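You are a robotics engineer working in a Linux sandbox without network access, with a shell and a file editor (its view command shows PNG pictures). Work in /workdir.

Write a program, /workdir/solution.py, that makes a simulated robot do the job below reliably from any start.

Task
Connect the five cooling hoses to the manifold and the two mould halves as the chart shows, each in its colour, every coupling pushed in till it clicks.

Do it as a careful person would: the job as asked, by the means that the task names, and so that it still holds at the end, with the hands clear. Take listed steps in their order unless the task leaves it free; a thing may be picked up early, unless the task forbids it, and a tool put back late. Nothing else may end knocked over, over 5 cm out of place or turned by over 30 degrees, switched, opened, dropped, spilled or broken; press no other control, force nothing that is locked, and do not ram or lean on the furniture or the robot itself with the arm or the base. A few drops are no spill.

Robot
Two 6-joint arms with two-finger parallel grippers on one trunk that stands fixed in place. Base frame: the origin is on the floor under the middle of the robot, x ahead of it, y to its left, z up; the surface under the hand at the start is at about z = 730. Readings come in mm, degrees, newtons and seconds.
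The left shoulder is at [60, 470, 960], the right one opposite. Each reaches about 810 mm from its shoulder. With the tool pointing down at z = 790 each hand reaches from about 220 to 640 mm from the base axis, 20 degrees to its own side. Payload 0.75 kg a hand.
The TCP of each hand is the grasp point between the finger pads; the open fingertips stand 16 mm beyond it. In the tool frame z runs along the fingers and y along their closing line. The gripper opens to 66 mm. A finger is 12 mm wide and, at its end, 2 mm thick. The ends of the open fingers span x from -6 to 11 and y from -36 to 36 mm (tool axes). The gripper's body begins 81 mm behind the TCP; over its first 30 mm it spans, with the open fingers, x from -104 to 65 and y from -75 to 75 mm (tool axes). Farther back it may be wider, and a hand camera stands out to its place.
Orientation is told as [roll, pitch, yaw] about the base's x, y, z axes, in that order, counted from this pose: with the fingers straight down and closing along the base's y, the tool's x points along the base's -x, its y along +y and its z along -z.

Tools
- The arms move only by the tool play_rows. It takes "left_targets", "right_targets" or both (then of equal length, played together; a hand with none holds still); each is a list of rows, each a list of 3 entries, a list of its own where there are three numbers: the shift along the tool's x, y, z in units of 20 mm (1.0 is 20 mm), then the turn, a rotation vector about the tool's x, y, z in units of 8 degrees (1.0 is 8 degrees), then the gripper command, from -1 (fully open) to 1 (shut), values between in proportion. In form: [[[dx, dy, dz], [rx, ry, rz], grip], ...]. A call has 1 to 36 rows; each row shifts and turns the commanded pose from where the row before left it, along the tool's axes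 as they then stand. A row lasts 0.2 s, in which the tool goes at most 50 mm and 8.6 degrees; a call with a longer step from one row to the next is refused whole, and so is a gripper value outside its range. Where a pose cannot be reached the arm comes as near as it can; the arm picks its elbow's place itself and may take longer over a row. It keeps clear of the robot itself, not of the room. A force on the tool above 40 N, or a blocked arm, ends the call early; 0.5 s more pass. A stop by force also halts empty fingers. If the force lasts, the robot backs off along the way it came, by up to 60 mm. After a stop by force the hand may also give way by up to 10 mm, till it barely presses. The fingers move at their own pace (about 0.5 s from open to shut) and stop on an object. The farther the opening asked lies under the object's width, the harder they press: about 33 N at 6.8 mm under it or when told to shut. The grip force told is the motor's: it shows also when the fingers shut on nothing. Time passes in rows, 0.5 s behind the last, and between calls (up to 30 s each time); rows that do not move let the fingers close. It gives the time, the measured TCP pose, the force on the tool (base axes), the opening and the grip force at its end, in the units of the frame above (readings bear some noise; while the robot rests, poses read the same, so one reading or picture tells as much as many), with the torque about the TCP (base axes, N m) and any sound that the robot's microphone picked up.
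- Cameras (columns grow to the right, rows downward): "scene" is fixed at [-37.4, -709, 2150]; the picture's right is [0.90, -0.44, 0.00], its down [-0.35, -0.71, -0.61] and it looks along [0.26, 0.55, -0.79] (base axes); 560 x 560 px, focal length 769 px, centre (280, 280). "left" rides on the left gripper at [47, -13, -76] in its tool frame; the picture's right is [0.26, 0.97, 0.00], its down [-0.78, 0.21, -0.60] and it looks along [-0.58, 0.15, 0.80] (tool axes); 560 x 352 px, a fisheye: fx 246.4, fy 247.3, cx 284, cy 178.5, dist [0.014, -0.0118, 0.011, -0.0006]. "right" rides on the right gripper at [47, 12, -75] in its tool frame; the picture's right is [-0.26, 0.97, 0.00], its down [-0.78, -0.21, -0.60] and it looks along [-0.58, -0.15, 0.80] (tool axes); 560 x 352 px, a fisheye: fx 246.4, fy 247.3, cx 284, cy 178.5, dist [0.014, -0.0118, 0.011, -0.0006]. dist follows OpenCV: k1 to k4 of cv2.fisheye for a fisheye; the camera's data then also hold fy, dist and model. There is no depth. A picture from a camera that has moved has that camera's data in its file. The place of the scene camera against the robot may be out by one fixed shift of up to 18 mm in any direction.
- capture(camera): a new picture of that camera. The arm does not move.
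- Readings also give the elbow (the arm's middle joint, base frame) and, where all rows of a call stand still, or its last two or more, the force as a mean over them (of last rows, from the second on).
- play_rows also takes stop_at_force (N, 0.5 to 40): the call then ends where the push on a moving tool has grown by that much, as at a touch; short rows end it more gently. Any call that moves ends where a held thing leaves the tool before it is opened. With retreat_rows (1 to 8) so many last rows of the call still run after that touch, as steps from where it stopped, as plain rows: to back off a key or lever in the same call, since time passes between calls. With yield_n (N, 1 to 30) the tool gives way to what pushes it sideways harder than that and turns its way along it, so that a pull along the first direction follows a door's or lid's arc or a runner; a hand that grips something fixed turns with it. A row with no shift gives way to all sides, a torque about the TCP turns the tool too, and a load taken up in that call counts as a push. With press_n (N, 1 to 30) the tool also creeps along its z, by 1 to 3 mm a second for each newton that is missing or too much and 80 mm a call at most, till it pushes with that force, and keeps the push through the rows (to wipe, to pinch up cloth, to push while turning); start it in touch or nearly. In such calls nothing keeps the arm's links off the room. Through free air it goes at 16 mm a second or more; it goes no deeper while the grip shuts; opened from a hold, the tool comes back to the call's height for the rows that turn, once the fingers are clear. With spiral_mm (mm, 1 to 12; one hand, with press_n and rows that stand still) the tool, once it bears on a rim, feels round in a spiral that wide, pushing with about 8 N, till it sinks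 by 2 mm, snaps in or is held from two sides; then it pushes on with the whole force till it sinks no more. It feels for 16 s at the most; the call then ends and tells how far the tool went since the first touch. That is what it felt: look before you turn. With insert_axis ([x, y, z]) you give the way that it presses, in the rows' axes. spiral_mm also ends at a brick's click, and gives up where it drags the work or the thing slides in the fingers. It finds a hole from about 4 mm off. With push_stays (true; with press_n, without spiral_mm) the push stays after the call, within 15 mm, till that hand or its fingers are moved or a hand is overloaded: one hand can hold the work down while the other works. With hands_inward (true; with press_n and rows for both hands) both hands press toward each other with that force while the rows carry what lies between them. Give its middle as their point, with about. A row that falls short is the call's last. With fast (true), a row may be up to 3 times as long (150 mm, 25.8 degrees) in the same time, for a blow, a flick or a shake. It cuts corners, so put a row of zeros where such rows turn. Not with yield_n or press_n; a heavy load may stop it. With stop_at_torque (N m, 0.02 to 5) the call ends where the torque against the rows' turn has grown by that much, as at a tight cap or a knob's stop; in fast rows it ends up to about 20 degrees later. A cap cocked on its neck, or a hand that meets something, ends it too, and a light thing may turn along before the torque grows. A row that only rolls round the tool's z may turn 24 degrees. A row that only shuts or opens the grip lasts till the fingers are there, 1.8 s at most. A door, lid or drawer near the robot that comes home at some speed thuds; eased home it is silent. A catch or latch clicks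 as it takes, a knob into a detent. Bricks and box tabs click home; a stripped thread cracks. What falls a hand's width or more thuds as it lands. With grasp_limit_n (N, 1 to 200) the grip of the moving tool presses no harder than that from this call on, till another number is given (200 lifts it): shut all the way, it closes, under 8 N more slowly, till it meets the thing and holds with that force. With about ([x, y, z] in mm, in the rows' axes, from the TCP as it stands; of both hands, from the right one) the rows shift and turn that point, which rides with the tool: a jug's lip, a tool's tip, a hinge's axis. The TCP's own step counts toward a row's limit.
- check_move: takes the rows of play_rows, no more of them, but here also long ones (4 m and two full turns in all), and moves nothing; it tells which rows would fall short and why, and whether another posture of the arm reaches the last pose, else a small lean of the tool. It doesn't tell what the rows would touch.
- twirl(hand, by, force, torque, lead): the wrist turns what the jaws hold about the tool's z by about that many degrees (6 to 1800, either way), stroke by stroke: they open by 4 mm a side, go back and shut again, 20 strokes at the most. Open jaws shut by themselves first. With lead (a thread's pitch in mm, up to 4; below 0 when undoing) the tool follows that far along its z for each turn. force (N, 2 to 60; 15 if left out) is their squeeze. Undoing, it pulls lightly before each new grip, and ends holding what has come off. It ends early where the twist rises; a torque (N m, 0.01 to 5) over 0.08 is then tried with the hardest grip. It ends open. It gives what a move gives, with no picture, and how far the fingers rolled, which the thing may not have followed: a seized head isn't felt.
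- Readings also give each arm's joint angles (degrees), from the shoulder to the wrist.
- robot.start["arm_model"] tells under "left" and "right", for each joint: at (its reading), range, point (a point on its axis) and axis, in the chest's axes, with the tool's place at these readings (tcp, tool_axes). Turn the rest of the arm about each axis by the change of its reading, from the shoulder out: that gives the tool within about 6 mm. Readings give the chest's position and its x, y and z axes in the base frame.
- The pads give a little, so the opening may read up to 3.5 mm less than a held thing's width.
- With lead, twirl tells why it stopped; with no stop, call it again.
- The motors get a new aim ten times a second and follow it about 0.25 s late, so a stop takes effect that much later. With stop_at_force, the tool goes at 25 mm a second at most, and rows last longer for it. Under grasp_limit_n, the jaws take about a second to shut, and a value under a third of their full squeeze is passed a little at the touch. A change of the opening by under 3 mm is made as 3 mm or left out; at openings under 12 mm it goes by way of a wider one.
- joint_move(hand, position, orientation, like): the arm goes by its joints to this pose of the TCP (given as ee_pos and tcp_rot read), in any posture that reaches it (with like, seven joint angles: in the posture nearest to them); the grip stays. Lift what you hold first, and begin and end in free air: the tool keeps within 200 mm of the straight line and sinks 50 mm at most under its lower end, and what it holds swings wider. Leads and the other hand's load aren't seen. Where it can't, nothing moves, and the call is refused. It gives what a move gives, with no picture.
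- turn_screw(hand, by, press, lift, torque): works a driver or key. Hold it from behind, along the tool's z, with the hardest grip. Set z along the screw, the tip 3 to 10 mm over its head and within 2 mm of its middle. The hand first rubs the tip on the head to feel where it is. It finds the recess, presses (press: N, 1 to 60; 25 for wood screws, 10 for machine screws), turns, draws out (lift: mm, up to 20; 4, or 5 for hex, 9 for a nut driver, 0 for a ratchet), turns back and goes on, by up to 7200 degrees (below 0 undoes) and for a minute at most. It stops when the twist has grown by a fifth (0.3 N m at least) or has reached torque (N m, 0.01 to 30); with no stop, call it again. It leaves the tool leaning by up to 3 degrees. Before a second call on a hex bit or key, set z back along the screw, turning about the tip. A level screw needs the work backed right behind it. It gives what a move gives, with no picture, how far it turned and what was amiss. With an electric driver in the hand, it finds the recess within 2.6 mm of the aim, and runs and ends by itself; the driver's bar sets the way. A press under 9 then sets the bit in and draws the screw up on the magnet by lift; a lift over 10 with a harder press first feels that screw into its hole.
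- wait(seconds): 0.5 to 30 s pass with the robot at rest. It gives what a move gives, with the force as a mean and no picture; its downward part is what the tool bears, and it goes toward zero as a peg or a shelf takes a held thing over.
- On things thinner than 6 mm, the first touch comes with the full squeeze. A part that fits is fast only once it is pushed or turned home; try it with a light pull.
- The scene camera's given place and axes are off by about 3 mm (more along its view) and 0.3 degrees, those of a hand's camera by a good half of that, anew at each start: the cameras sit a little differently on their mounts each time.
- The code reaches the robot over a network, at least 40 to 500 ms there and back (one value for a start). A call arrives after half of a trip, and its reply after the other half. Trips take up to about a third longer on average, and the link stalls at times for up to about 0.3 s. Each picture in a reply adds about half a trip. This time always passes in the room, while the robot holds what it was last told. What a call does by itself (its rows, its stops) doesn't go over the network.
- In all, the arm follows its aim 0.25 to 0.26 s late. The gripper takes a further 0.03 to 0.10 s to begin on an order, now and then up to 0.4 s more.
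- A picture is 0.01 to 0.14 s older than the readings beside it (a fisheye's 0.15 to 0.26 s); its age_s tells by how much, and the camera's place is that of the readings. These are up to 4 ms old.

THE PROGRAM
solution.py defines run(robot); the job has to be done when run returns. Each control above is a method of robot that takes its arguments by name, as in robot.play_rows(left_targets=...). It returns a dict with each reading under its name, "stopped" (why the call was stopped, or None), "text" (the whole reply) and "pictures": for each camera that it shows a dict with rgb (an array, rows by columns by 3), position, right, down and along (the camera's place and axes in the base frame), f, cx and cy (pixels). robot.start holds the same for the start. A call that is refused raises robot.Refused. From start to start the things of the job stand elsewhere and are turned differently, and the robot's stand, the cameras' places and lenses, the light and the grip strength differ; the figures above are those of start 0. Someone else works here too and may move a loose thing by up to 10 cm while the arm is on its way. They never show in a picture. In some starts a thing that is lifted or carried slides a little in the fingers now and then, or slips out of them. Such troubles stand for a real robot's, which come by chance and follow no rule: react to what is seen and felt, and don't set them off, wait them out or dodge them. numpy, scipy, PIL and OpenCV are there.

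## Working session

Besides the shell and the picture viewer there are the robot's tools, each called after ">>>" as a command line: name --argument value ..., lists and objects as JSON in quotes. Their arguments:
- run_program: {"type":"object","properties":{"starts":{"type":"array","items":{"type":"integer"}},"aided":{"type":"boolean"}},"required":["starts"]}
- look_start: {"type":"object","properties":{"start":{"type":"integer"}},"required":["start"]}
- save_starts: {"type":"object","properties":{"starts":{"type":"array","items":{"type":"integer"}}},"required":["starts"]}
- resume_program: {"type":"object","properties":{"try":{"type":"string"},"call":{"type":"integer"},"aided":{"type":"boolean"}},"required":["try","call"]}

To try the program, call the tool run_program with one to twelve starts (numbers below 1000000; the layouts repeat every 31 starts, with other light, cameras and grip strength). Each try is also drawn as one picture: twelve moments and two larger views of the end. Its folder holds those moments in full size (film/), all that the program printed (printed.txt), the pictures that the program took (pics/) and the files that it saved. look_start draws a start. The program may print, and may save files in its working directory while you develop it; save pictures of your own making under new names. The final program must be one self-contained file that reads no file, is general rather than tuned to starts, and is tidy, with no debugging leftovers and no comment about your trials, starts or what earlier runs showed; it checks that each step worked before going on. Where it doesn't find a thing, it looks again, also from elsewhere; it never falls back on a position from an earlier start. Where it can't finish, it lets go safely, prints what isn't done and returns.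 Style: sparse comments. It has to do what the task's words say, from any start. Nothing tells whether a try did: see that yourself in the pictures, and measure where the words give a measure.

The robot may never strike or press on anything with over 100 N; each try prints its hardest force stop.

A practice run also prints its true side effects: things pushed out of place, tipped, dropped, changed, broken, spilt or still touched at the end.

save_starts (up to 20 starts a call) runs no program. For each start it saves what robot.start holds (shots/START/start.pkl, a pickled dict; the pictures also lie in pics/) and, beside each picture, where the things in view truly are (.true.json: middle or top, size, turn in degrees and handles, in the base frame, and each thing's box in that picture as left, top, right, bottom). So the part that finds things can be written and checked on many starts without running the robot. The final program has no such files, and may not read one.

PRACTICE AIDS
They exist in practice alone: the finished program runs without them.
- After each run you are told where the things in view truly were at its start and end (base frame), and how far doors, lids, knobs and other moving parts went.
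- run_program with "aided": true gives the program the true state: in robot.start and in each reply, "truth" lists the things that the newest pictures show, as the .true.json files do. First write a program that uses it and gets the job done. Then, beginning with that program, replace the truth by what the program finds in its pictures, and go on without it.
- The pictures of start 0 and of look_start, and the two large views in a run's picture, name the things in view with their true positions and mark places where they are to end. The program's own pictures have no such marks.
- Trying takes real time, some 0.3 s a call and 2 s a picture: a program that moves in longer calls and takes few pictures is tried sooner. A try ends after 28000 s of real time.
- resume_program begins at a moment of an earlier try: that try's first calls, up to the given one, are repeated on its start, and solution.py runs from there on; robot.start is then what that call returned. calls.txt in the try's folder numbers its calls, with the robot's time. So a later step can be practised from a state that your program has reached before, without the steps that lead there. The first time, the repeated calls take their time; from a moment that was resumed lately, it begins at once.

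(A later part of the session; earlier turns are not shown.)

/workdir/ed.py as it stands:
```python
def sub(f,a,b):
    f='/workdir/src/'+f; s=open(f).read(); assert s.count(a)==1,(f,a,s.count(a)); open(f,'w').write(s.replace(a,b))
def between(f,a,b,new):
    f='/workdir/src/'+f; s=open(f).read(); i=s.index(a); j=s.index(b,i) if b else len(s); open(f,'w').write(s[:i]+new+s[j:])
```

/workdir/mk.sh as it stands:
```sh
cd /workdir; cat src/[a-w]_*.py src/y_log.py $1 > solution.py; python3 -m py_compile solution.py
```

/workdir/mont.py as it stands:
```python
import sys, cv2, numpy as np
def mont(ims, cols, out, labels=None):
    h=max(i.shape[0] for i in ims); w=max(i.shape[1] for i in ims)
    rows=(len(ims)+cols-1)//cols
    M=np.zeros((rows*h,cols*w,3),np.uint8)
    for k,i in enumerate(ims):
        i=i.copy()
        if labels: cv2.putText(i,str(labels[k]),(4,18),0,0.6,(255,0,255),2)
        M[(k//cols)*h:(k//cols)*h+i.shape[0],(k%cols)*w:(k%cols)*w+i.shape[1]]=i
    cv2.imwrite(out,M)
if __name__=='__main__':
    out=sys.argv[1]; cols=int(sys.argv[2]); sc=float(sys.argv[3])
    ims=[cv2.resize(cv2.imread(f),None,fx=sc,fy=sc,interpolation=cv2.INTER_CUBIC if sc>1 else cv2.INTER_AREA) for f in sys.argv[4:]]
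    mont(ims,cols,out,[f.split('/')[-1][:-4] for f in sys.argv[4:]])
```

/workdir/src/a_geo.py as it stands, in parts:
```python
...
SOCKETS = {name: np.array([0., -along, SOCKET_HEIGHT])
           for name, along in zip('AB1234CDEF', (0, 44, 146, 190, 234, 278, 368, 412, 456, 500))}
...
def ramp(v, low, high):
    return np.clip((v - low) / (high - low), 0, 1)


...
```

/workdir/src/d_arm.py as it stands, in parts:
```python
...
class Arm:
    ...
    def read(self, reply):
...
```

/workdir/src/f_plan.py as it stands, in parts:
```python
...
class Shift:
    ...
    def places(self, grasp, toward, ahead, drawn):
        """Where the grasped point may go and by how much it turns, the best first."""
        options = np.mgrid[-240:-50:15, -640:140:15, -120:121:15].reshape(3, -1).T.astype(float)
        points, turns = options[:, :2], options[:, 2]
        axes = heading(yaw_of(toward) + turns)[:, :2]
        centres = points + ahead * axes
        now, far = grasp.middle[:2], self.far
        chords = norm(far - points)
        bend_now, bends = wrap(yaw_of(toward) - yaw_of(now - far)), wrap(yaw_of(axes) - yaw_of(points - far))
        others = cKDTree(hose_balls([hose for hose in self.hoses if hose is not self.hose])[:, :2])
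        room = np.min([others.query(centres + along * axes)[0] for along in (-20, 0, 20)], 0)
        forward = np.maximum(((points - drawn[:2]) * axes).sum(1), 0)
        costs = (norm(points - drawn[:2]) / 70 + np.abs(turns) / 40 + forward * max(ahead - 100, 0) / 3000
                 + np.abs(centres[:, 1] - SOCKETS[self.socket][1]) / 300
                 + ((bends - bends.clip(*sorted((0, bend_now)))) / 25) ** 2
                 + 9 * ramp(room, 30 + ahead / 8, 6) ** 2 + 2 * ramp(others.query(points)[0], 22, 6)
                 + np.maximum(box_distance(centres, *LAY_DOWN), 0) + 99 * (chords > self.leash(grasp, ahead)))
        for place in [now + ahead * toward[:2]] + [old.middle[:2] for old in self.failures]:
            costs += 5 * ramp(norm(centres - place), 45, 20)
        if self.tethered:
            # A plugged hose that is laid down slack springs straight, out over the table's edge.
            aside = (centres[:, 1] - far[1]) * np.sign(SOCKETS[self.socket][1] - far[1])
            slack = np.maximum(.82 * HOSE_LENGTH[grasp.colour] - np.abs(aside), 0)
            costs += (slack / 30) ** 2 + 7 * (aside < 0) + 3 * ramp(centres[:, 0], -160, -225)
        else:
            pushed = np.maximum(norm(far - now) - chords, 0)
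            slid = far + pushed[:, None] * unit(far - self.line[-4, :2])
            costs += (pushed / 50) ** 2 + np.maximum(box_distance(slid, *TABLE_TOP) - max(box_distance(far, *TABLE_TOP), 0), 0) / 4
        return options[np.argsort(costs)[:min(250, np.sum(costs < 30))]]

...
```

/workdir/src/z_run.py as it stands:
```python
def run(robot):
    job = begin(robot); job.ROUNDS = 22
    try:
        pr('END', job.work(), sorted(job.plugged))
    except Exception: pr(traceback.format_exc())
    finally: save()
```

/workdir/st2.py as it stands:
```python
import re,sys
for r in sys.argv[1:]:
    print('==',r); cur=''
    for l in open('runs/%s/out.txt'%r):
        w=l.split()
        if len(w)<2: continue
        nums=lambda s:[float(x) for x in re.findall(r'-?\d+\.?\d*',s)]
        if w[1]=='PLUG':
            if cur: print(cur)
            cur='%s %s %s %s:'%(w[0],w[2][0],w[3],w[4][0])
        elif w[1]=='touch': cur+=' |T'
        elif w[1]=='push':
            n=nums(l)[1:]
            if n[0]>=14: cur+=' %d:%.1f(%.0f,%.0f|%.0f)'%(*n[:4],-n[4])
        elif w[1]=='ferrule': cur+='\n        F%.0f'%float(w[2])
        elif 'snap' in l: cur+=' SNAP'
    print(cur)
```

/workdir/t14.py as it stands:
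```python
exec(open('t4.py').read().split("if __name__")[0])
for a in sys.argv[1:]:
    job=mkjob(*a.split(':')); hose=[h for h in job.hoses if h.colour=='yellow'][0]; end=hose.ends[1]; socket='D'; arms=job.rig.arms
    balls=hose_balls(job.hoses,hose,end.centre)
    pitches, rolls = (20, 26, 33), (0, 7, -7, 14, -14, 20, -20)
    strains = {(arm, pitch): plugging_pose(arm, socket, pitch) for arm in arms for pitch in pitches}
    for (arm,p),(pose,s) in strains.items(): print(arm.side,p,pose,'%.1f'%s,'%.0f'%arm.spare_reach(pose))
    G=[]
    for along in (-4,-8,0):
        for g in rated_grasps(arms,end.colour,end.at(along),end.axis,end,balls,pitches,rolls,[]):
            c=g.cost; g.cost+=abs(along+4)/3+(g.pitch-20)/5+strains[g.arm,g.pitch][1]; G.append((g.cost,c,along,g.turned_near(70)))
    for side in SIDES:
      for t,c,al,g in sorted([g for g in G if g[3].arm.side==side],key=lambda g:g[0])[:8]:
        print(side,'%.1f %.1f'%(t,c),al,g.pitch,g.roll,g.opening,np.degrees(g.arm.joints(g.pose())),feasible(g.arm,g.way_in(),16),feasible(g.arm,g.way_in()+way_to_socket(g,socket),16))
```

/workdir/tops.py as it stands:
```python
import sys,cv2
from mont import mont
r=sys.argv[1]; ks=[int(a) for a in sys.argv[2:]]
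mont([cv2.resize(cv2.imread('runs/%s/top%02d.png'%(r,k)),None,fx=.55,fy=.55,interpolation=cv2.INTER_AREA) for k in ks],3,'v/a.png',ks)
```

```bash
cd /workdir && sed -i '1s/.*/exec(open("t4.py").read().split("\\nif __name__")[0])/' t14.py && python3 t14.py 027_start45:3 027_start62:4 027_start53:4 2>&1 | cut -c1-200
```

```text
   red True [-116.7 -146.6    9.6] 92 m1.06 [ -13.7 -600.1   11.7] -72 m1.06 
   red True [-101.3   29.3    8.7] 78 m1.06 [-154.1 -433.2    9. ] -91 m1.06 
   blue True [-182.4  -81.5   10.2] 94 m1.06 [-205.6 -547.7    9.2] -94 m1.05 
   blue True [-135.5   93.6    8.5] 81 m1.06 [-216.9 -366.     9.1] -98 m1.05 
   yellow True E 0 m1.00 [-138.4 -242.9   10.2] 79 m1.06 
left 20 [ -17. -412.   46.    0.   20.  -32.] 5.6 63
left 26 [ -17. -412.   46.    0.   26.  -32.] 5.5 73
left 33 [ -17. -412.   46.    0.   33.  -24.] 4.9 63
right 20 [ -17. -412.   46.    0.   20.   24.] 1.1 105
right 26 [ -17. -412.   46.    0.   26.   16.] 0.7 99
right 33 [ -17. -412.   46.    0.   33.   16.] 0.5 112
   red True [-176.6 -390.    10.4] -92 m1.06 [-82.1  59.1  10.8] 62 m1.06 
   red True [-83.9 128.4  10.2] 79 m1.01 [-194.3 -322.2   11.9] -117 m0.83 
   blue True [-199.5 -483.3   10.7] -89 m1.06 [-197.1  -17.2    9.7] 85 m1.06 
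   blue True [-216.6   93.     9.7] 89 m1.05 [-220.2 -373.1    9.7] -94 m0.85 
   yellow True E 0 m1.00 [-196.9 -260.6   10.5] 102 m1.07 
left 20 [ -17. -412.   46.    0.   20.  -32.] 5.8 61
left 26 [ -17. -412.   46.    0.   26.  -32.] 5.6 71
left 33 [ -17. -412.   46.    0.   33.  -24.] 5.0 62
right 20 [ -17. -412.   46.    0.   20.   24.] 1.2 106
right 26 [ -17. -412.   46.    0.   26.   16.] 0.8 99
right 33 [ -17. -412.   46.    0.   33.   16.] 0.5 112
left 16.3 10.5 -4 20 -7 21.0 [ 60.2  43.2  86.6 -13.1  61.7 168.6] True True
left 16.7 10.9 -4 20 0 21.0 [ 57.3  44.4  84.1  -6.1  64.4 160.8] True True
left 16.8 9.6 -8 20 -7 21.0 [ 60.3  43.7  85.5 -13.   62.4 168.5] True True
left 17.2 11.4 -4 20 -14 21.0 [ 63.1  42.6  88.7 -20.6  60.1 177. ] False False
left 17.3 10.2 -8 20 -14 21.0 [ 63.3  43.1  87.6 -20.4  60.8 176.8] False False
left 17.3 10.5 -4 26 -7 21.0 [ 60.9  47.1  79.8 -13.8  70.6 169. ] True True
left 17.6 10.5 -8 20 0 21.0 [ 57.5  44.9  82.9  -6.   65.1 160.9] True True
left 17.7 11.0 -4 26 0 21.0 [ 58.2  48.3  77.3  -7.7  73.1 162. ] True True
right 13.8 10.5 -8 26 -14 21.0 [ 66.3  55.   63.9   0.5  39.  -38.6] True True
right 13.8 11.8 -4 26 -7 21.0 [ 64.5  58.8  55.4   8.3  48.2 -43.6] True True
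right 13.8 11.8 -4 26 -14 21.0 [ 66.5  55.7  62.5   0.3  39.7 -38.3] True True
right 13.8 12.6 -4 20 -7 21.0 [ 65.9  62.8  46.1   2.5  57.9 -38.4] True True
right 13.8 11.3 -8 20 -14 21.0 [ 67.7  58.1  56.2  -5.2  48.4 -33.3] True True
right 13.9 12.7 -4 20 -14 21.0 [ 68.   59.   54.6  -5.2  49.2 -33.1] True True
right 14.1 11.6 -8 20 -7 21.0 [ 65.7  61.8  48.1   2.6  56.9 -38.7] True True
right 14.1 10.9 -4 33 -7 21.0 [ 62.8  55.7  63.7  18.1  38.8 -53.1] True True
   red True [ -96.5 -556.2    4.9] -92 m1.06 [-36.4 -95.8  10.6] 81 m1.06 
   red True [-80.8   9.    9.2] 73 m1.06 [-154.7 -450.     7. ] -95 m1.05 
   blue True [-162.9 -574.     6.3] -89 m1.05 [-169.4 -106.    10.7] 90 m0.61 
   blue True [-224.1 -356.6    5.7] -100 m1.04 [-146.7  102.     9.5] 80 m0.97 
left 20 [ -17. -412.   46.    0.   20.  -32.] 5.3 70
left 26 [ -17. -412.   46.    0.   26.  -24.] 4.9 62
left 33 [ -17. -412.   46.    0.   33.  -24.] 4.3 71
right 20 [ -17. -412.   46.    0.   20.   24.] 1.0 107
right 26 [ -17. -412.   46.    0.   26.   16.] 0.7 100
right 33 [ -17. -412.   46.    0.   33.   16.] 0.5 112
left 12.6 5.7 -4 33 -14 30.0 [ 57.3  68.8  33.  -23.2  51.1  74.4] False False
left 13.2 7.1 -4 26 -20 30.0 [ 54.2  65.2  39.  -11.2  45.1  67.6] False False
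left 13.5 6.6 -4 33 -20 30.0 [ 56.4  63.1  45.5 -24.1  39.8  79.9] True True
left 13.8 5.6 -8 33 -14 30.0 [ 57.6  67.9  35.  -23.7  50.4  75.3] False False
left 14.0 7.4 -8 20 -20 30.0 [52.7 67.8 32.2 -2.5 51.6 60. ] False False
left 14.4 7.0 -8 26 -20 30.0 [ 54.5  64.3  40.8 -11.6  44.4  68.3] True False
left 14.7 6.5 -8 33 -20 30.0 [ 56.7  62.5  46.9 -24.7  39.3  80.8] True True
left 14.9 7.4 0 26 -20 30.0 [ 53.9  66.1  37.2 -10.7  46.   66.8] False False
right 2.2 1.1 -4 20 0 30.0 [ 46.6  47.5  70.6 -17.7  50.1  57.7] True True
right 2.6 1.5 -4 20 7 30.0 [ 44.8  44.2  77.3 -13.   40.9  55.7] True True
right 3.0 1.1 -4 26 0 30.0 [ 48.3  45.8  75.8 -26.7  44.8  66.4] True True
right 3.1 2.0 -4 20 -7 30.0 [ 48.4  51.2  63.3 -21.2  59.7  58. ] True True
right 3.4 1.5 -4 26 7 30.0 [ 46.6  42.8  81.9 -24.   35.5  66.8] True True
right 3.4 1.5 -4 26 -7 30.0 [ 50.1  49.2  69.2 -28.9  54.1  65.1] True True
right 3.5 1.1 -8 20 0 30.0 [ 47.   47.   71.7 -17.9  49.8  58.2] True True
right 3.8 2.8 -4 20 14 30.0 [42.8 41.7 83.2 -6.2 32.  51.1] True True
```

```bash
cd /workdir && cat > /tmp/e2.py <<'E'
exec(open('/workdir/ed.py').read())
sub('f_plan.py', "                 + np.abs(centres[:, 1] - SOCKETS[self.socket][1]) / 300\n", "                 + np.abs(centres[:, 1] - SOCKETS[self.socket][1]) / 300 + 3 * ramp(np.minimum(points, centres)[:, 0], -170, -230)\n")
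sub('f_plan.py', " + 7 * (aside < 0) + 3 * ramp(centres[:, 0], -160, -225)", " + 7 * (aside < 0)")
E
python3 /tmp/e2.py && sed -i 's/ROUNDS = 22/ROUNDS = 26/' src/z_run.py && sh mk.sh src/z_run.py && python3 t4.py 027_start46:4 027_start46:11 027_start46:14 027_start53:1 027_start45:3 2>&1 | grep -E "SHIFT|==" | cut -c1-220
```

```text
== 027_start46:4
SHIFT red 1 left False [ -59.8 -392.7    8.8  -85.6   20.    13. ] 22.0 by [ -90.7 -301.    93.   -85.6   20.     0. ] 93.0 to [-165.  -460.    30.   -85.6   20.     0. ] 
== 027_start46:11
SHIFT red 1 left False [-155.  -316.     7.7  -74.3   20.     0. ] 22.0 by [-180.4 -225.7  123.   -74.3   20.     0. ] 123.0 to [-165.  -385.    30.   -89.3   20.     0. ] 
== 027_start46:14
SHIFT red 1 left False [-134.8 -245.2    7.8   78.7   21.1    0. ] 22.0 by [-153.3 -338.2  123.    78.7   20.     0. ] 120.73598279526793 to [-120.  -205.    30.    78.7   20.     0. ] 
== 027_start53:1
SHIFT yellow 1 left False [ -33.2 -285.5    9.3  -53.4   28.1   13. ] 22.0 by [-159.  -315.3  138.   -53.4   20.     0. ] 138.0 to [-195.  -325.    30.   -98.4   20.     0. ] 
== 027_start45:3
SHIFT yellow 1 right False [-132.6 -383.8   19.9  110.1    7.1    0. ] 22.0 by [-104.5 -460.6  150.4  110.1   20.     0. ] 105.8006207965846 to [-120.  -385.    30.    95.1   20.     0. ] 
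```

>>> run_program --starts '[46,47,41,60]' --aided true

```text
start 46: the program ran to its end; ended at 1169 s after 774 calls; force stops 3, the hardest at 40 N; side effects: none; picture: runs/028_start46/film.png
truly, at the start (base frame, mm): blue hose middle [301.0, 210.0, 734.0]; blue hose coupling middle [314.0, 444.0, 738.0], turned 177.0 degrees; blue hose coupling middle [291.0, -24.0, 738.0], turned -3.0 degrees; blue hose middle [367.0, 5.0, 734.0]; blue hose coupling middle [340.0, 237.0, 738.0], turned -175.0 degrees; blue hose coupling middle [398.0, -227.0, 738.0], turned 7.0 degrees; red hose middle [450.0, 269.0, 782.0]; red hose coupling middle [342.0, 467.0, 738.0], turned -153.0 degrees; red hose coupling middle [587.0, 91.0, 820.0], turned 40.0 degrees; red hose middle [446.0, 147.0, 735.0]; red hose coupling middle [446.0, 381.0, 738.0], turned -180.0 degrees; red hose coupling middle [449.0, -87.0, 738.0], turned 1.0 degrees; yellow hose middle [425.0, 154.0, 735.0]; yellow hose coupling middle [427.0, 303.0, 738.0], turned 179.0 degrees; yellow hose coupling middle [422.0, 5.0, 738.0], turned -1.0 degrees; green riser block middle [320.0, -345.0, 755.0], turned -90.0 degrees
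truly, at the end (base frame, mm): blue hose middle [378.0, 285.0, 762.0]; blue hose coupling middle [497.0, 372.0, 775.0], turned 88.0 degrees; blue hose coupling middle [497.0, 225.0, 775.0], turned 91.0 degrees; blue hose middle [379.0, 96.0, 756.0]; blue hose coupling middle [497.0, 183.0, 775.0], turned 81.0 degrees; blue hose coupling middle [496.0, 5.0, 775.0], turned -91.0 degrees; red hose middle [382.0, 237.0, 755.0]; red hose coupling middle [497.0, 328.0, 775.0], turned 96.0 degrees; red hose coupling middle [497.0, 138.0, 774.0], turned 82.0 degrees; red hose middle [305.0, 231.0, 726.0]; red hose coupling middle [491.0, 216.0, 742.0], turned 130.0 degrees; red hose coupling middle [177.0, 264.0, 572.0], turned -78.0 degrees; yellow hose middle [414.0, -61.0, 770.0]; yellow hose coupling middle [497.0, -39.0, 775.0], turned -91.0 degrees; yellow hose coupling middle [497.0, -84.0, 775.0], turned 92.0 degrees; green riser block middle [410.0, -345.0, 755.0], turned -90.0 degrees

start 47: the program ran to its end; ended at 1193 s after 656 calls; force stops 0; side effects: none; picture: runs/028_start47/film.png
truly, at the start (base frame, mm): blue hose middle [308.0, 210.0, 734.0]; blue hose coupling middle [322.0, 444.0, 738.0], turned 177.0 degrees; blue hose coupling middle [295.0, -23.0, 738.0], turned -3.0 degrees; blue hose middle [322.0, 96.0, 734.0]; blue hose coupling middle [342.0, 330.0, 738.0], turned 175.0 degrees; blue hose coupling middle [304.0, -137.0, 738.0], turned -5.0 degrees; red hose middle [397.0, 251.0, 735.0]; red hose coupling middle [445.0, 480.0, 738.0], turned 170.0 degrees; red hose coupling middle [350.0, 22.0, 738.0], turned -11.0 degrees; red hose middle [434.0, -37.0, 735.0]; red hose coupling middle [495.0, 183.0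, 738.0], turned 159.0 degrees; red hose coupling middle [474.0, -249.0, 738.0], turned 36.0 degrees; yellow hose middle [432.0, 256.0, 738.0]; yellow hose coupling middle [394.0, 399.0, 738.0], turned 16.0 degrees; yellow hose coupling middle [451.0, 108.0, 738.0], turned -174.0 degrees; green riser block middle [320.0, -295.0, 755.0], turned -90.0 degrees
truly, at the end (base frame, mm): blue hose middle [377.0, 345.0, 757.0]; blue hose coupling middle [497.0, 422.0, 775.0], turned 89.0 degrees; blue hose coupling middle [497.0, 276.0, 775.0], turned 89.0 degrees; blue hose middle [400.0, 184.0, 764.0]; blue hose coupling middle [497.0, 233.0, 775.0], turned 65.0 degrees; blue hose coupling middle [497.0, 55.0, 775.0], turned 90.0 degrees; red hose middle [387.0, 257.0, 758.0]; red hose coupling middle [497.0, 377.0, 775.0], turned 90.0 degrees; red hose coupling middle [497.0, 187.0, 775.0], turned 91.0 degrees; red hose middle [393.0, 63.0, 770.0]; red hose coupling middle [497.0, 145.0, 775.0], turned 86.0 degrees; red hose coupling middle [497.0, -76.0, 775.0], turned 88.0 degrees; yellow hose middle [415.0, -6.0, 768.0]; yellow hose coupling middle [497.0, 12.0, 775.0], turned 91.0 degrees; yellow hose coupling middle [497.0, -33.0, 775.0], turned -90.0 degrees; green riser block middle [320.0, -295.0, 755.0], turned -90.0 degrees

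start 41: the program ran to its end; ended at 1276 s after 778 calls; force stops 0; side effects: none; picture: runs/028_start41/film.png
truly, at the start (base frame, mm): blue hose middle [330.0, 156.0, 734.0]; blue hose coupling middle [340.0, 390.0, 738.0], turned 178.0 degrees; blue hose coupling middle [324.0, -78.0, 738.0], turned -2.0 degrees; blue hose middle [395.0, 93.0, 739.0]; blue hose coupling middle [469.0, 311.0, 742.0], turned 163.0 degrees; blue hose coupling middle [384.0, -136.0, 738.0], turned 8.0 degrees; red hose middle [393.0, 236.0, 735.0]; red hose coupling middle [357.0, 467.0, 738.0], turned -174.0 degrees; red hose coupling middle [428.0, 4.0, 738.0], turned 5.0 degrees; red hose middle [469.0, 54.0, 735.0]; red hose coupling middle [447.0, 287.0, 738.0], turned -174.0 degrees; red hose coupling middle [499.0, -178.0, 738.0], turned 8.0 degrees; yellow hose middle [484.0, 202.0, 735.0]; yellow hose coupling middle [490.0, 351.0, 738.0], turned 180.0 degrees; yellow hose coupling middle [480.0, 53.0, 738.0], turned -2.0 degrees
truly, at the end (base frame, mm): blue hose middle [434.0, 273.0, 756.0]; blue hose coupling middle [547.0, 372.0, 775.0], turned 80.0 degrees; blue hose coupling middle [547.0, 225.0, 775.0], turned -96.0 degrees; blue hose middle [437.0, 104.0, 760.0]; blue hose coupling middle [547.0, 183.0, 775.0], turned -92.0 degrees; blue hose coupling middle [546.0, 5.0, 775.0], turned -90.0 degrees; red hose middle [453.0, 190.0, 759.0]; red hose coupling middle [547.0, 327.0, 775.0], turned -66.0 degrees; red hose coupling middle [547.0, 137.0, 775.0], turned 93.0 degrees; red hose middle [438.0, 0.0, 762.0]; red hose coupling middle [547.0, 95.0, 774.0], turned 85.0 degrees; red hose coupling middle [546.0, -126.0, 775.0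], turned 88.0 degrees; yellow hose middle [464.0, -56.0, 771.0]; yellow hose coupling middle [547.0, -38.0, 775.0], turned -92.0 degrees; yellow hose coupling middle [547.0, -83.0, 775.0], turned -89.0 degrees; green riser block middle [370.0, -345.0, 755.0], turned -90.0 degrees

start 60: the program ran to its end; ended at 1113 s after 740 calls; force stops 0; side effects: none; picture: runs/028_start60/film.png
truly, at the start (base frame, mm): blue hose middle [295.0, 223.0, 734.0]; blue hose coupling middle [316.0, 456.0, 738.0], turned 169.0 degrees; blue hose coupling middle [299.0, -10.0, 738.0], turned 2.0 degrees; blue hose middle [359.0, 92.0, 738.0]; blue hose coupling middle [444.0, 310.0, 738.0], turned -27.0 degrees; blue hose coupling middle [310.0, -135.0, 738.0], turned 178.0 degrees; red hose middle [473.0, 234.0, 736.0]; red hose coupling middle [471.0, 468.0, 738.0], turned 177.0 degrees; red hose coupling middle [489.0, 1.0, 738.0], turned -10.0 degrees; red hose middle [413.0, 52.0, 735.0]; red hose coupling middle [390.0, 285.0, 738.0], turned -173.0 degrees; red hose coupling middle [438.0, -181.0, 738.0], turned 6.0 degrees; yellow hose middle [480.0, 52.0, 735.0]; yellow hose coupling middle [495.0, 200.0, 738.0], turned -7.0 degrees; yellow hose coupling middle [469.0, -96.0, 738.0], turned -180.0 degrees; green riser block middle [320.0, -345.0, 755.0], turned -90.0 degrees
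truly, at the end (base frame, mm): blue hose middle [377.0, 295.0, 756.0]; blue hose coupling middle [497.0, 372.0, 775.0], turned 87.0 degrees; blue hose coupling middle [497.0, 226.0, 775.0], turned 89.0 degrees; blue hose middle [379.0, 93.0, 768.0]; blue hose coupling middle [497.0, 182.0, 775.0], turned 90.0 degrees; blue hose coupling middle [497.0, 5.0, 775.0], turned 90.0 degrees; red hose middle [388.0, 210.0, 754.0]; red hose coupling middle [497.0, 328.0, 774.0], turned 80.0 degrees; red hose coupling middle [497.0, 137.0, 775.0], turned 91.0 degrees; red hose middle [392.0, 11.0, 766.0]; red hose coupling middle [497.0, 95.0, 774.0], turned -88.0 degrees; red hose coupling middle [497.0, -126.0, 775.0], turned -94.0 degrees; yellow hose middle [415.0, -61.0, 765.0]; yellow hose coupling middle [497.0, -39.0, 775.0], turned -71.0 degrees; yellow hose coupling middle [497.0, -84.0, 775.0], turned 98.0 degrees; green riser block middle [320.0, -345.0, 755.0], turned -90.0 degrees
Setback: the coupling does not go in
```

```bash
cd /workdir && for r in 028_start46 028_start47 028_start41 028_start60; do echo == $r; grep -E "PLUG|SHIFT|SETBACK|RESEAT|END|Traceback|missed|\*\* [^N]" runs/$r/out.txt | cut -c1-200; done; python3 st3.py 028_start46 028_start47 028_start41 028_start60
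```

```text
== 028_start46
28 PLUG yellow E left [ -84.8 -360.3    8.6  -89.9   20.2    0. ] 25.0 cpu 19
73 PLUG yellow D left [-143.  -252.3   12.3   76.9   12.2   14. ] 30.0 cpu 35
103 missed 2.7902487970389296
144 SHIFT red 1 left False [ -27.4 -161.7   77.9  -51.5   16.7    0. ] 22.0 by [-199.  -199.2  168.   -51.5    0.     0. ] 168.0 to [-120.  -190.    30.   -81.5    0.     0. ] cpu 47
173 SHIFT red 1 left False [ -60.3 -392.1    9.1  -85.4   23.9   13. ] 22.0 by [ -90.9 -297.    93.   -85.4   20.     0. ] 93.0 to [-165.  -445.    30.   -85.4   20.     0. ] cpu 60
206 PLUG blue 2 left [-169.2 -140.6    7.2   95.6   20.7    0. ] 30.0 cpu 74
262 PLUG blue C right [-125.1 -557.     7.9  -73.8   21.1    0. ] 30.0 cpu 84
308 PLUG red 3 left [ -86.1 -343.5    8.6  -78.6   30.8    0. ] 30.0 cpu 94
363    ** stopped in row 5 (left hand): the force on the tool passed its limit at 40 N (the readings are from after the stop); the commanded pose is now the measured one None
387 PLUG red B left [-180.8  116.4    7.3   86.7   18.7    0. ] 30.0 cpu 102
416 missed -1.9128355060693105
443    ** stopped in row 5 (left hand): the force on the tool passed its limit at 40 N (the readings are from after the stop); the commanded pose is now the measured one None
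453    ** stopped in row 5 (left hand): the force on the tool passed its limit at 40 N (the readings are from after the stop); the commanded pose is now the measured one None
478 PLUG blue A left [-197.1   65.4    7.    75.7   20.2    0. ] 30.0 cpu 109
523 PLUG blue 1 left [-224.8 -332.5    7.1  -89.6   20.5    0. ] 30.0 cpu 115
774 END False ['1', '2', '3', 'A', 'B', 'C', 'D', 'E']
== 028_start47
26 PLUG yellow E left [ -59.1 -307.4   12.6  -86.2   21.2   20. ] 25.0 cpu 19
74 SHIFT yellow 1 left False [-167.7 -294.5    7.7   98.    20.     0. ] 17.0 by [-157.6 -366.6   85.    98.    20.     0. ] 85.0 to [-105. -310.   30.   83.   20.    0.] cpu 36
109 PLUG yellow D right [-241.  -302.1   11.4  120.9   19.3  -14. ] 25.0 cpu 58
138 missed 2.4215555620161395
168 PLUG blue 2 left [-167.9  -97.2    9.6   82.5   20.4    0. ] 25.0 cpu 75
213 PLUG blue C left [-210.8 -538.6   11.8  -91.7   20.1    7. ] 30.0 cpu 86
261 PLUG red 4 left [ -18.9 -242.8   13.8   68.1   22.4  -20. ] 21.0 cpu 100
307 PLUG red F right [ -92.5 -613.2   10.3  -59.1   20.5    0. ] 30.0 cpu 109
364 PLUG red B left [-64.8  53.   10.1  77.2  20.3  -7. ] 30.0 cpu 118
408 PLUG red 3 left [-164.4 -398.1   10.8  -75.2   25.2   -7. ] 21.0 cpu 128
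470 PLUG blue A left [-187.1   14.5    9.4   85.3   20.6    0. ] 30.0 cpu 134
517 PLUG blue 1 left [-221.3 -341.5    9.6  -90.6   20.2    0. ] 30.0 cpu 139
560 RESEAT E [ -16.9 -456.5   45.9] cpu 141
583    ** stopped in row 4 (right hand): the arm was blocked; the commanded pose is now the measured one None
605 RESEAT E [ -15.9 -455.8   45.8] cpu 142
631    ** stopped in row 5 (right hand): the arm was blocked; the commanded pose is now the measured one None
656 END True ['1', '2', '3', '4', 'A', 'B', 'C', 'D', 'E', 'F']
== 028_start41
26 SHIFT yellow 1 left False [ -78.9 -197.1    6.    83.2   -0.1    0. ] 17.0 by [ -76.1 -122.5  138.    83.2    0.     0. ] 138.0 to [-120.  -325.    30.    83.2    0.     0. ] cpu 49
63 SHIFT yellow 0 right True [-134.6 -440.3    8.5   81.6   20.     0. ] 30.0 by [-137.3 -458.9   85.    81.6   20.     0. ] 85.0 to [-135.  -550.    30.    81.6   20.     0. ] cpu 64
97 PLUG yellow E right [-128.8 -566.6    9.9  -99.8   19.7    0. ] 30.0 cpu 75
143 SHIFT yellow 1 left True [-138.8 -243.5   11.2   82.8    0.3   13. ] 21.0 by [-126.5 -245.4   85.    82.8    0.     0. ] 85.0 to [-195.  -280.    30.    82.8    0.     0. ] cpu 95
179 PLUG yellow D right [-213.4 -277.3   10.6  110.9   18.3   -7. ] 25.0 cpu 115
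221 PLUG blue A left [-219.3   11.5   10.3   87.    19.9    0. ] 30.0 cpu 133
268 PLUG blue 1 left [-220.7 -341.6    9.4  -89.8   20.3    0. ] 30.0 cpu 146
313 PLUG red F right [ -58.3 -543.7   13.   -82.6   23.6   14. ] 30.0 cpu 156
368 SHIFT red 1 right False [-149.7 -326.4   18.    85.4   19.6  -13. ] 22.0 by [-168.8 -418.6  175.    85.4   20.     0. ] 161.60142814865134 to [-165.  -370.    30.   100.4   20.     0. ] cpu 169
400 SHIFT red 1 left False [-195.6 -297.3    6.    71.5    0.     0. ] 17.0 by [-219.4 -368.4  138.    71.5    0.     0. ] 138.0 to [-210.  -310.    30.    86.5    0.     0. ] cpu 179
433 PLUG red 4 left [-215.3 -183.8   10.2   82.8   20.7    0. ] 30.0 cpu 185
477 PLUG red 3 left [-135.4 -362.8    9.1  -83.8   21.2    0. ] 30.0 cpu 191
504 missed -1.818773011942684
534 PLUG red B left [-234.7   29.1    8.9   81.9   21.8    0. ] 30.0 cpu 199
579 PLUG blue 2 left [-166.3  -50.    10.9   82.4   21.3    7. ] 30.0 cpu 204
634 PLUG blue C right [-245.2 -491.2    9.8 -103.8   20.     0. ] 30.0 cpu 210
676 RESEAT E [ -15.8 -457.5   45.8] cpu 211
726 RESEAT E [ -16.  -456.9   45.8] cpu 212
778 END True ['1', '2', '3', '4', 'A', 'B', 'C', 'D', 'E', 'F']
== 028_start60
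26 PLUG yellow E right [ -41.6 -474.8   13.6  -92.    20.6   20. ] 30.0 cpu 18
84 PLUG yellow D right [-146.6 -260.8   14.6   82.6   35.3   14. ] 30.0 cpu 32
117 missed 2.0032823881962867
146 PLUG red F right [ -75.7 -548.7   11.1  -85.5   20.4    7. ] 30.0 cpu 47
201 SHIFT red 1 right False [-157.9 -355.8    7.4   86.5   16.     0. ] 17.0 by [-163.5 -445.8  175.    86.5   20.     0. ] 170.05643876881203 to [-135.  -385.    30.   101.5   20.     0. ] cpu 61
237 PLUG red 4 left [-128.8 -177.1   14.3   65.3   34.8   20. ] 30.0 cpu 69
264 missed -1.58779161537424
276 missed -1.3483418805471385
288 missed -0.7830117924899893
300 missed 0.000842308671783587
312 missed 0.9382906777822377
324 missed 1.1640468090089429
336 missed 0.20481603054236353
338 SETBACK the coupling does not go in
359 PLUG red 4 left [-125.6 -208.2    9.    56.8   20.3    0. ] 30.0 cpu 82
387 missed -0.43048416384892574
415 PLUG red B left [-40.2  69.8  10.3  82.   19.2  -7. ] 30.0 cpu 92
460 PLUG red 3 left [ -52.5 -367.8    9.4  -44.7   20.1    0. ] 30.0 cpu 106
487 missed -0.19550045349559697
499 missed 0.22942964523211257
511 missed 0.636322667494148
523 missed 1.1549961064928573
551 PLUG blue C right [-218.3 -504.8   10.1  -99.4   23.5    0. ] 30.0 cpu 114
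597 PLUG blue 2 left [-106.2  -43.5   11.7   53.8   20.8  -14. ] 21.0 cpu 120
641 PLUG blue A left [-194.    79.1    9.8   78.5   19.1    0. ] 30.0 cpu 126
697 PLUG blue 1 left [-230.3 -341.9    9.   -95.2   20.5    0. ] 30.0 cpu 133
740 END True ['1', '2', '3', '4', 'A', 'B', 'C', 'D', 'E', 'F']
start46 y E l 1 touch [0.8, -0.8, 0.8] in [7.4, 0.0, 1.8] 20   ang [-1.5 19.7] 20
start46 y D l 2 touch [1.5, -0.0, 0.8] in [8.2, 0.5, 0.5] 23 FER  ang [-1.  15.4] 20
start46 b 2 l 1 touch [1.1, -0.7, -0.6] in [6.0, 0.2, 1.1] 23 FER  ang [ 1.  15.7] 20
start46 b C r 1 touch [2.1, 0.3, -0.1] in [4.9, 1.3, -0.6] 23   ang [ 0.2 17.7] 20
start46 r 3 l 1 touch [2.6, 0.6, -0.1] in [6.6, -0.1, 1.1] 23 FER  ang [ 0.4 20.5] 26
start46 r B l 2 touch [0.8, -0.6, 0.9] in [7.3, -0.5, 2.0] 23 FER  ang [ 0.1 10.8] 20
start46 b A l 1 touch [1.6, 0.4, -0.9] in [4.6, 0.4, -0.1] 17   ang [ 0.1 18.1] 20
start46 b 1 l 1 touch [1.9, -1.0, 1.0] in [5.8, 0.9, 1.1] 23 FER  ang [-0.2 17. ] 20
start47 y E l 1 touch [1.3, -0.0, -0.9] in [5.0, -0.7, 0.1] 20   ang [-1.5 19.3] 20
start47 y D r 2 touch [0.8, 0.9, 1.2] in [7.7, 1.0, 3.0] 23   ang [ 0.2 20. ] 20
start47 b 2 l 1 touch [1.5, 0.0, -0.9] in [6.6, -0.2, -0.3] 20   ang [ 0.2 16.8] 20
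start47 b C l 1 touch [1.4, -0.5, -0.8] in [7.2, 0.4, -0.7] 23   ang [-0.6 21.5] 20
start47 r 4 l 1 touch [2.0, -0.4, -0.7] in [5.4, 0.1, -0.0] 17   ang [-0.2 16.6] 20
start47 r F r 1 touch [-0.3, 0.7, 0.1] in [7.9, 0.1, 0.8] 23 FER  ang [-0.  18.2] 20
start47 r B l 1 touch [1.5, -0.0, 0.1] in [5.9, 0.5, -0.3] 17   ang [ 0.2 18.1] 20
start47 r 3 l 1 touch [0.9, -0.4, 0.6] in [5.8, 1.5, -0.7] 23 FER  ang [ 2.3 18.9] 26
start47 b A l 1 touch [2.0, 1.1, 0.2] in [6.4, 0.2, -0.1] 23   ang [-0.1 16.3] 20
start47 b 1 l 1 touch [1.7, -0.3, -0.9] in [5.5, 0.7, -0.9] 17   ang [-0.8 19.7] 20
start41 y E r 1 touch [0.3, 0.6, -0.1] in [6.5, 0.6, 1.1] 23   ang [-0.8 11.1] 20
start41 y D r 1 touch [1.4, 0.7, -0.6] in [8.0, 0.8, 0.9] 17   ang [ 1.4 20.9] 20
start41 b A l 1 touch [2.1, -0.4, -0.0] in [6.2, 0.4, -0.0] 17   ang [ 0.3 18.2] 20
start41 b 1 l 1 touch [1.9, -0.5, 0.6] in [6.0, 0.2, 0.6] 23   ang [-0.4 17.6] 20
start41 r F r 1 touch [1.4, 1.2, -1.0] in [7.5, 0.9, -0.8] 23 FER  ang [-0.3  1.7] 20
start41 r 4 l 1 touch [1.3, 0.8, -0.3] in [4.9, 0.1, 0.8] 17   ang [ 0.3 15.5] 20
start41 r 3 l 2 touch [0.4, -0.4, 0.3] in [7.6, 1.5, 1.1] 23   ang [ 2.5 13.2] 20
start41 r B l 1 touch [2.2, 0.3, -0.8] in [7.1, -0.2, -0.5] 17   ang [ 0.6 17.5] 20
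start41 b 2 l 1 touch [0.3, 0.4, -1.2] in [5.8, 0.6, -1.1] 23 FER  ang [ 0.1 21.7] 20
start41 b C r 1 touch [1.4, 0.8, 0.0] in [8.5, 0.6, 0.3] 17   ang [ 0.4 20.1] 20
start60 y E r 1 touch [0.1, 0.6, -0.6] in [7.1, 1.0, 0.5] 23 FER  ang [-0.1 21.8] 20
start60 y D r 2 touch [1.1, 0.1, 0.1] in [9.1, 1.1, 1.7] 20   ang [ 0.2 30.7] 33
start60 r F r 1 touch [1.7, 0.2, 1.0] in [7.4, -0.3, 0.4] 23 FER  ang [-0.8 16.6] 20
start60 r 4 l 7 touch [1.3, -0.6, -1.2] in None 10  NOSNAP ang [ 1.6 21.4] 33
start60 r 4 l 2 touch [2.1, -0.7, 1.6] in [5.0, -0.1, 1.1] 17   ang [ 0.2 17.4] 20
start60 r B l 1 touch [1.6, 0.5, -0.1] in [4.9, 0.1, -0.7] 17   ang [-0.  19.9] 20
start60 r 3 l 5 touch [1.3, 1.7, 0.0] in [9.4, 0.2, -0.3] 17   ang [ 0.9 14.7] 20
start60 b C r 1 touch [1.7, 0.7, 0.6] in [9.5, 1.1, -0.2] 20   ang [-0.2 17.4] 20
start60 b 2 l 1 touch [3.1, 0.3, -0.1] in [8.3, -0.1, 0.1] 14   ang [-0.7 18.3] 20
start60 b A l 1 touch [1.6, 0.4, -0.1] in [6.6, 0.1, 0.5] 23 FER  ang [ 0.6 18.5] 20
start60 b 1 l 1 touch [1.8, -0.1, -1.6] in [5.9, 0.1, -0.5] 17   ang [-0.3 19.2] 20
left 27 [6.3 0.3 0.2] [1.1 0.5 0.8]
right 11 [7.6 0.7 0.6] [1.2 0.5 1. ]
```

View /workdir/runs/028_start46/film.png

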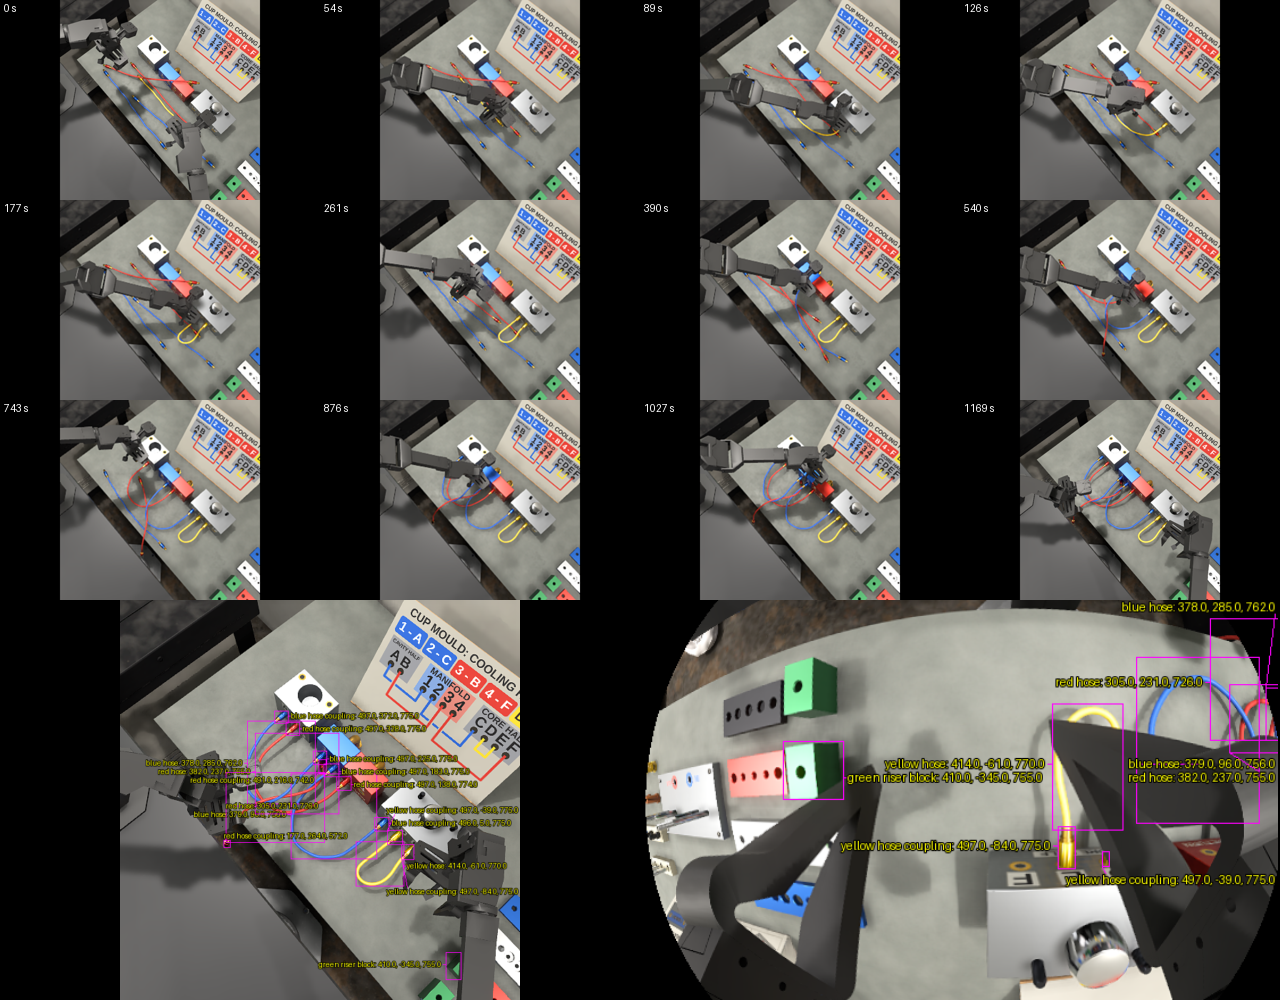

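```bash
cd /workdir && python3 tops.py 028_start46 3 4 5 6 7 8 9 10 11 12 && grep -E "option|PLUG|SHIFT|survey|   (red|blue) " runs/028_start46/out.txt | cut -c1-170 | sed -n '14,75p'
```

```text
73 PLUG yellow D left [-143.  -252.3   12.3   76.9   12.2   14. ] 30.0 cpu 35
144 survey 3 {'red': [16, 45, 48], 'blue': [1, 42, 43]} cpu 46
144    red True [-164.5   94.7    8. ] 116 m1.06 [  48.8 -271.   118.7]
144    red True [-63.    8.7   8.5] 89 m1.06 [ -59.1 -457.4    8.9] -89 m0.51 
144    blue True [-193.4   71.2    7.7] 87 m1.05 [-216.2 -393.7    8.2] -93 m0.95 
144    blue True [-170.  -136.7    8. ] 96 m1.03 [-110.6 -598.9    8.6] -83 m0.94 
144 SHIFT red 1 left False [ -27.4 -161.7   77.9  -51.5   16.7    0. ] 22.0 by [-199.  -199.2  168.   -51.5    0.     0. ] 168.0 to [-120.  -190.    30.   -81.5    0.    
173 survey 4 {'red': [7, 36, 45], 'blue': [3, 41, 45]} cpu 58
173    red True [-62.3   8.7   8.3] 90 m1.06 [ -58.7 -457.8    8.5] -90 m0.51 
173    red True [-173.8  109.5    7.8] 102 m1.06 [ -86.1 -348.5    8.8] -78 m1.06 
173    blue True [-196.9   71.5    7.7] 87 m1.05 [-219.8 -393.4    8.2] -94 m0.99 
173    blue True [-169.5 -136.6    7.7] 96 m1.00 [-110.7 -599.     8.4] -83 m0.86 
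173   option red [('4', ('left', 3.0), inf), ('F', None, 0.0)] covers 1.0 cost 4.0
173 SHIFT red 1 left False [ -60.3 -392.1    9.1  -85.4   23.9   13. ] 22.0 by [ -90.9 -297.    93.   -85.4   20.     0. ] 93.0 to [-165.  -445.    30.   -85.4   20.     
206 survey 5 {'red': [7, 46, 46], 'blue': [6, 45, 48]} cpu 70
206    red True [-100.2  -48.3    8.2] 78 m1.06 [-167.7 -508.4    8.5] -92 m1.06 
206    red True [ -85.3 -348.2    8.2] -78 m1.06 [-172.6  109.5    7.4] 102 m1.06 
206    blue True [-196.5   71.9    6.7] 87 m1.06 [-219.9 -393.7    8.1] -94 m0.99 
206    blue True [-169.5 -136.7    7.5] 96 m0.96 [-111.  -598.7    9.1] -83 m0.87 
206   option red [('4', ('left', 1.3), inf), ('F', ('right', 1.2), 0.0)] covers 1.0 cost 6.0
206   option red [('3', ('left', 1.1), 0.8), ('B', ('left', 1.2), 3.1)] covers 1.5 cost 7.0
206   option blue [('A', ('left', 1.2), 0.0), ('1', ('left', 1.1), inf)] covers 1.0 cost 7.7
206   option blue [('2', ('left', 1.1), 0.0), ('C', ('right', 4.8), inf)] covers 1.0 cost 6.0
206 PLUG blue 2 left [-169.2 -140.6    7.2   95.6   20.7    0. ] 30.0 cpu 74
262 survey 6 {'red': [5, 50, 50], 'blue': [14, 53, 57]} cpu 83
262    red True [ -84.8 -347.9    8.3] -77 m1.06 [-172.3  109.5    7.9] 102 m1.06 
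262    red True [-105.8  -46.1    8.3] 83 m1.06 [-174.6 -506.2    8.6] -104 m1.06 
262    blue True 2 0 m1.00 [-124.  -560.7    8.2] -74 m1.05 
262    blue True [-196.9   71.6    7.6] 87 m1.05 [-219.8 -393.6    7.7] -94 m0.99 
262   option blue [('C', ('right', 4.8), 0.0)] covers 1.0 cost 5.8
262 PLUG blue C right [-125.1 -557.     7.9  -73.8   21.1    0. ] 30.0 cpu 84
308 survey 7 {'red': [13, 51, 52], 'blue': [4, 43, 47]} cpu 93
308    red True [-250.2 -472.4    9.7] -103 m1.06 [-104.9  -31.1    8.4] 74 m1.06 
308    red True [-172.2  109.4    7.5] 102 m1.06 [ -85.3 -347.6    8.7] -79 m0.86 
308    blue True [-193.4   71.2    7.5] 86 m1.02 [-218.1 -393.1    8.3] -92 m0.88 
308   option red [('B', ('left', 1.8), 3.1), ('3', ('left', 6.3), 0.8)] covers 1.0 cost 5.7
308 PLUG red 3 left [ -86.1 -343.5    8.6  -78.6   30.8    0. ] 30.0 cpu 94
387 survey 8 {'red': [50, 60, 72], 'blue': [1, 35, 46]} cpu 102
387    red True [-88.9 -70.1   9.3] 70 m1.06 [-295.6 -396.7   91.5]
387    red True 3 0 m1.00 [-180.6  120.2    7.6] 87 m1.06 
387    blue True [-220.2 -393.1    7.7] -92 m1.04 [-195.4   71.8    7.8] 84 m0.71 
387   option red [('B', ('left', 1.2), 0.0)] covers 0.8 cost 5.8
387 PLUG red B left [-180.8  116.4    7.3   86.7   18.7    0. ] 30.0 cpu 102
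478 survey 9 {'red': [37, 44], 'blue': [1, 44, 44]} cpu 108
478    red True [-88.  -77.    9.2] 70 m0.93 [-295.5 -396.5   95.9]
478    blue True [-219.9 -393.1    7.6] -88 m0.99 [-196.1   69.2    7.3] 76 m0.98 
478   option red [('4', ('left', 1.3), inf)] covers 1.0 cost 13.7
478   option blue [('1', ('left', 1.1), inf), ('A', ('left', 1.2), 0.0)] covers 0.0 cost 5.6
478 PLUG blue A left [-197.1   65.4    7.    75.7   20.2    0. ] 30.0 cpu 109
523 survey 10 {'red': [39, 44], 'blue': [11, 50, 518]} cpu 114
523    red True [-88.2 -76.9   9.3] 70 m0.95 [-291.2 -392.8  100.5]
523    blue True A 0 m1.00 [-224.7 -336.3    7.4] -90 m1.05 
523   option blue [('1', ('left', 1.1), 0.0)] covers 0.0 cost 4.3
523 PLUG blue 1 left [-224.8 -332.5    7.1  -89.6   20.5    0. ] 30.0 cpu 115
579 survey 11 {'red': [26, 35]} cpu 120
591 survey 12 {'red': [25, 35]} cpu 124
603 survey 13 {'red': [16]} cpu 128
624 survey 14 {'red': [16]} cpu 132
636 survey 15 {'red': [26, 35]} cpu 136
648 survey 16 {'red': [25, 35]} cpu 141
660 survey 17 {'red': [16]} cpu 145
681 survey 18 {'red': [16]} cpu 151
```

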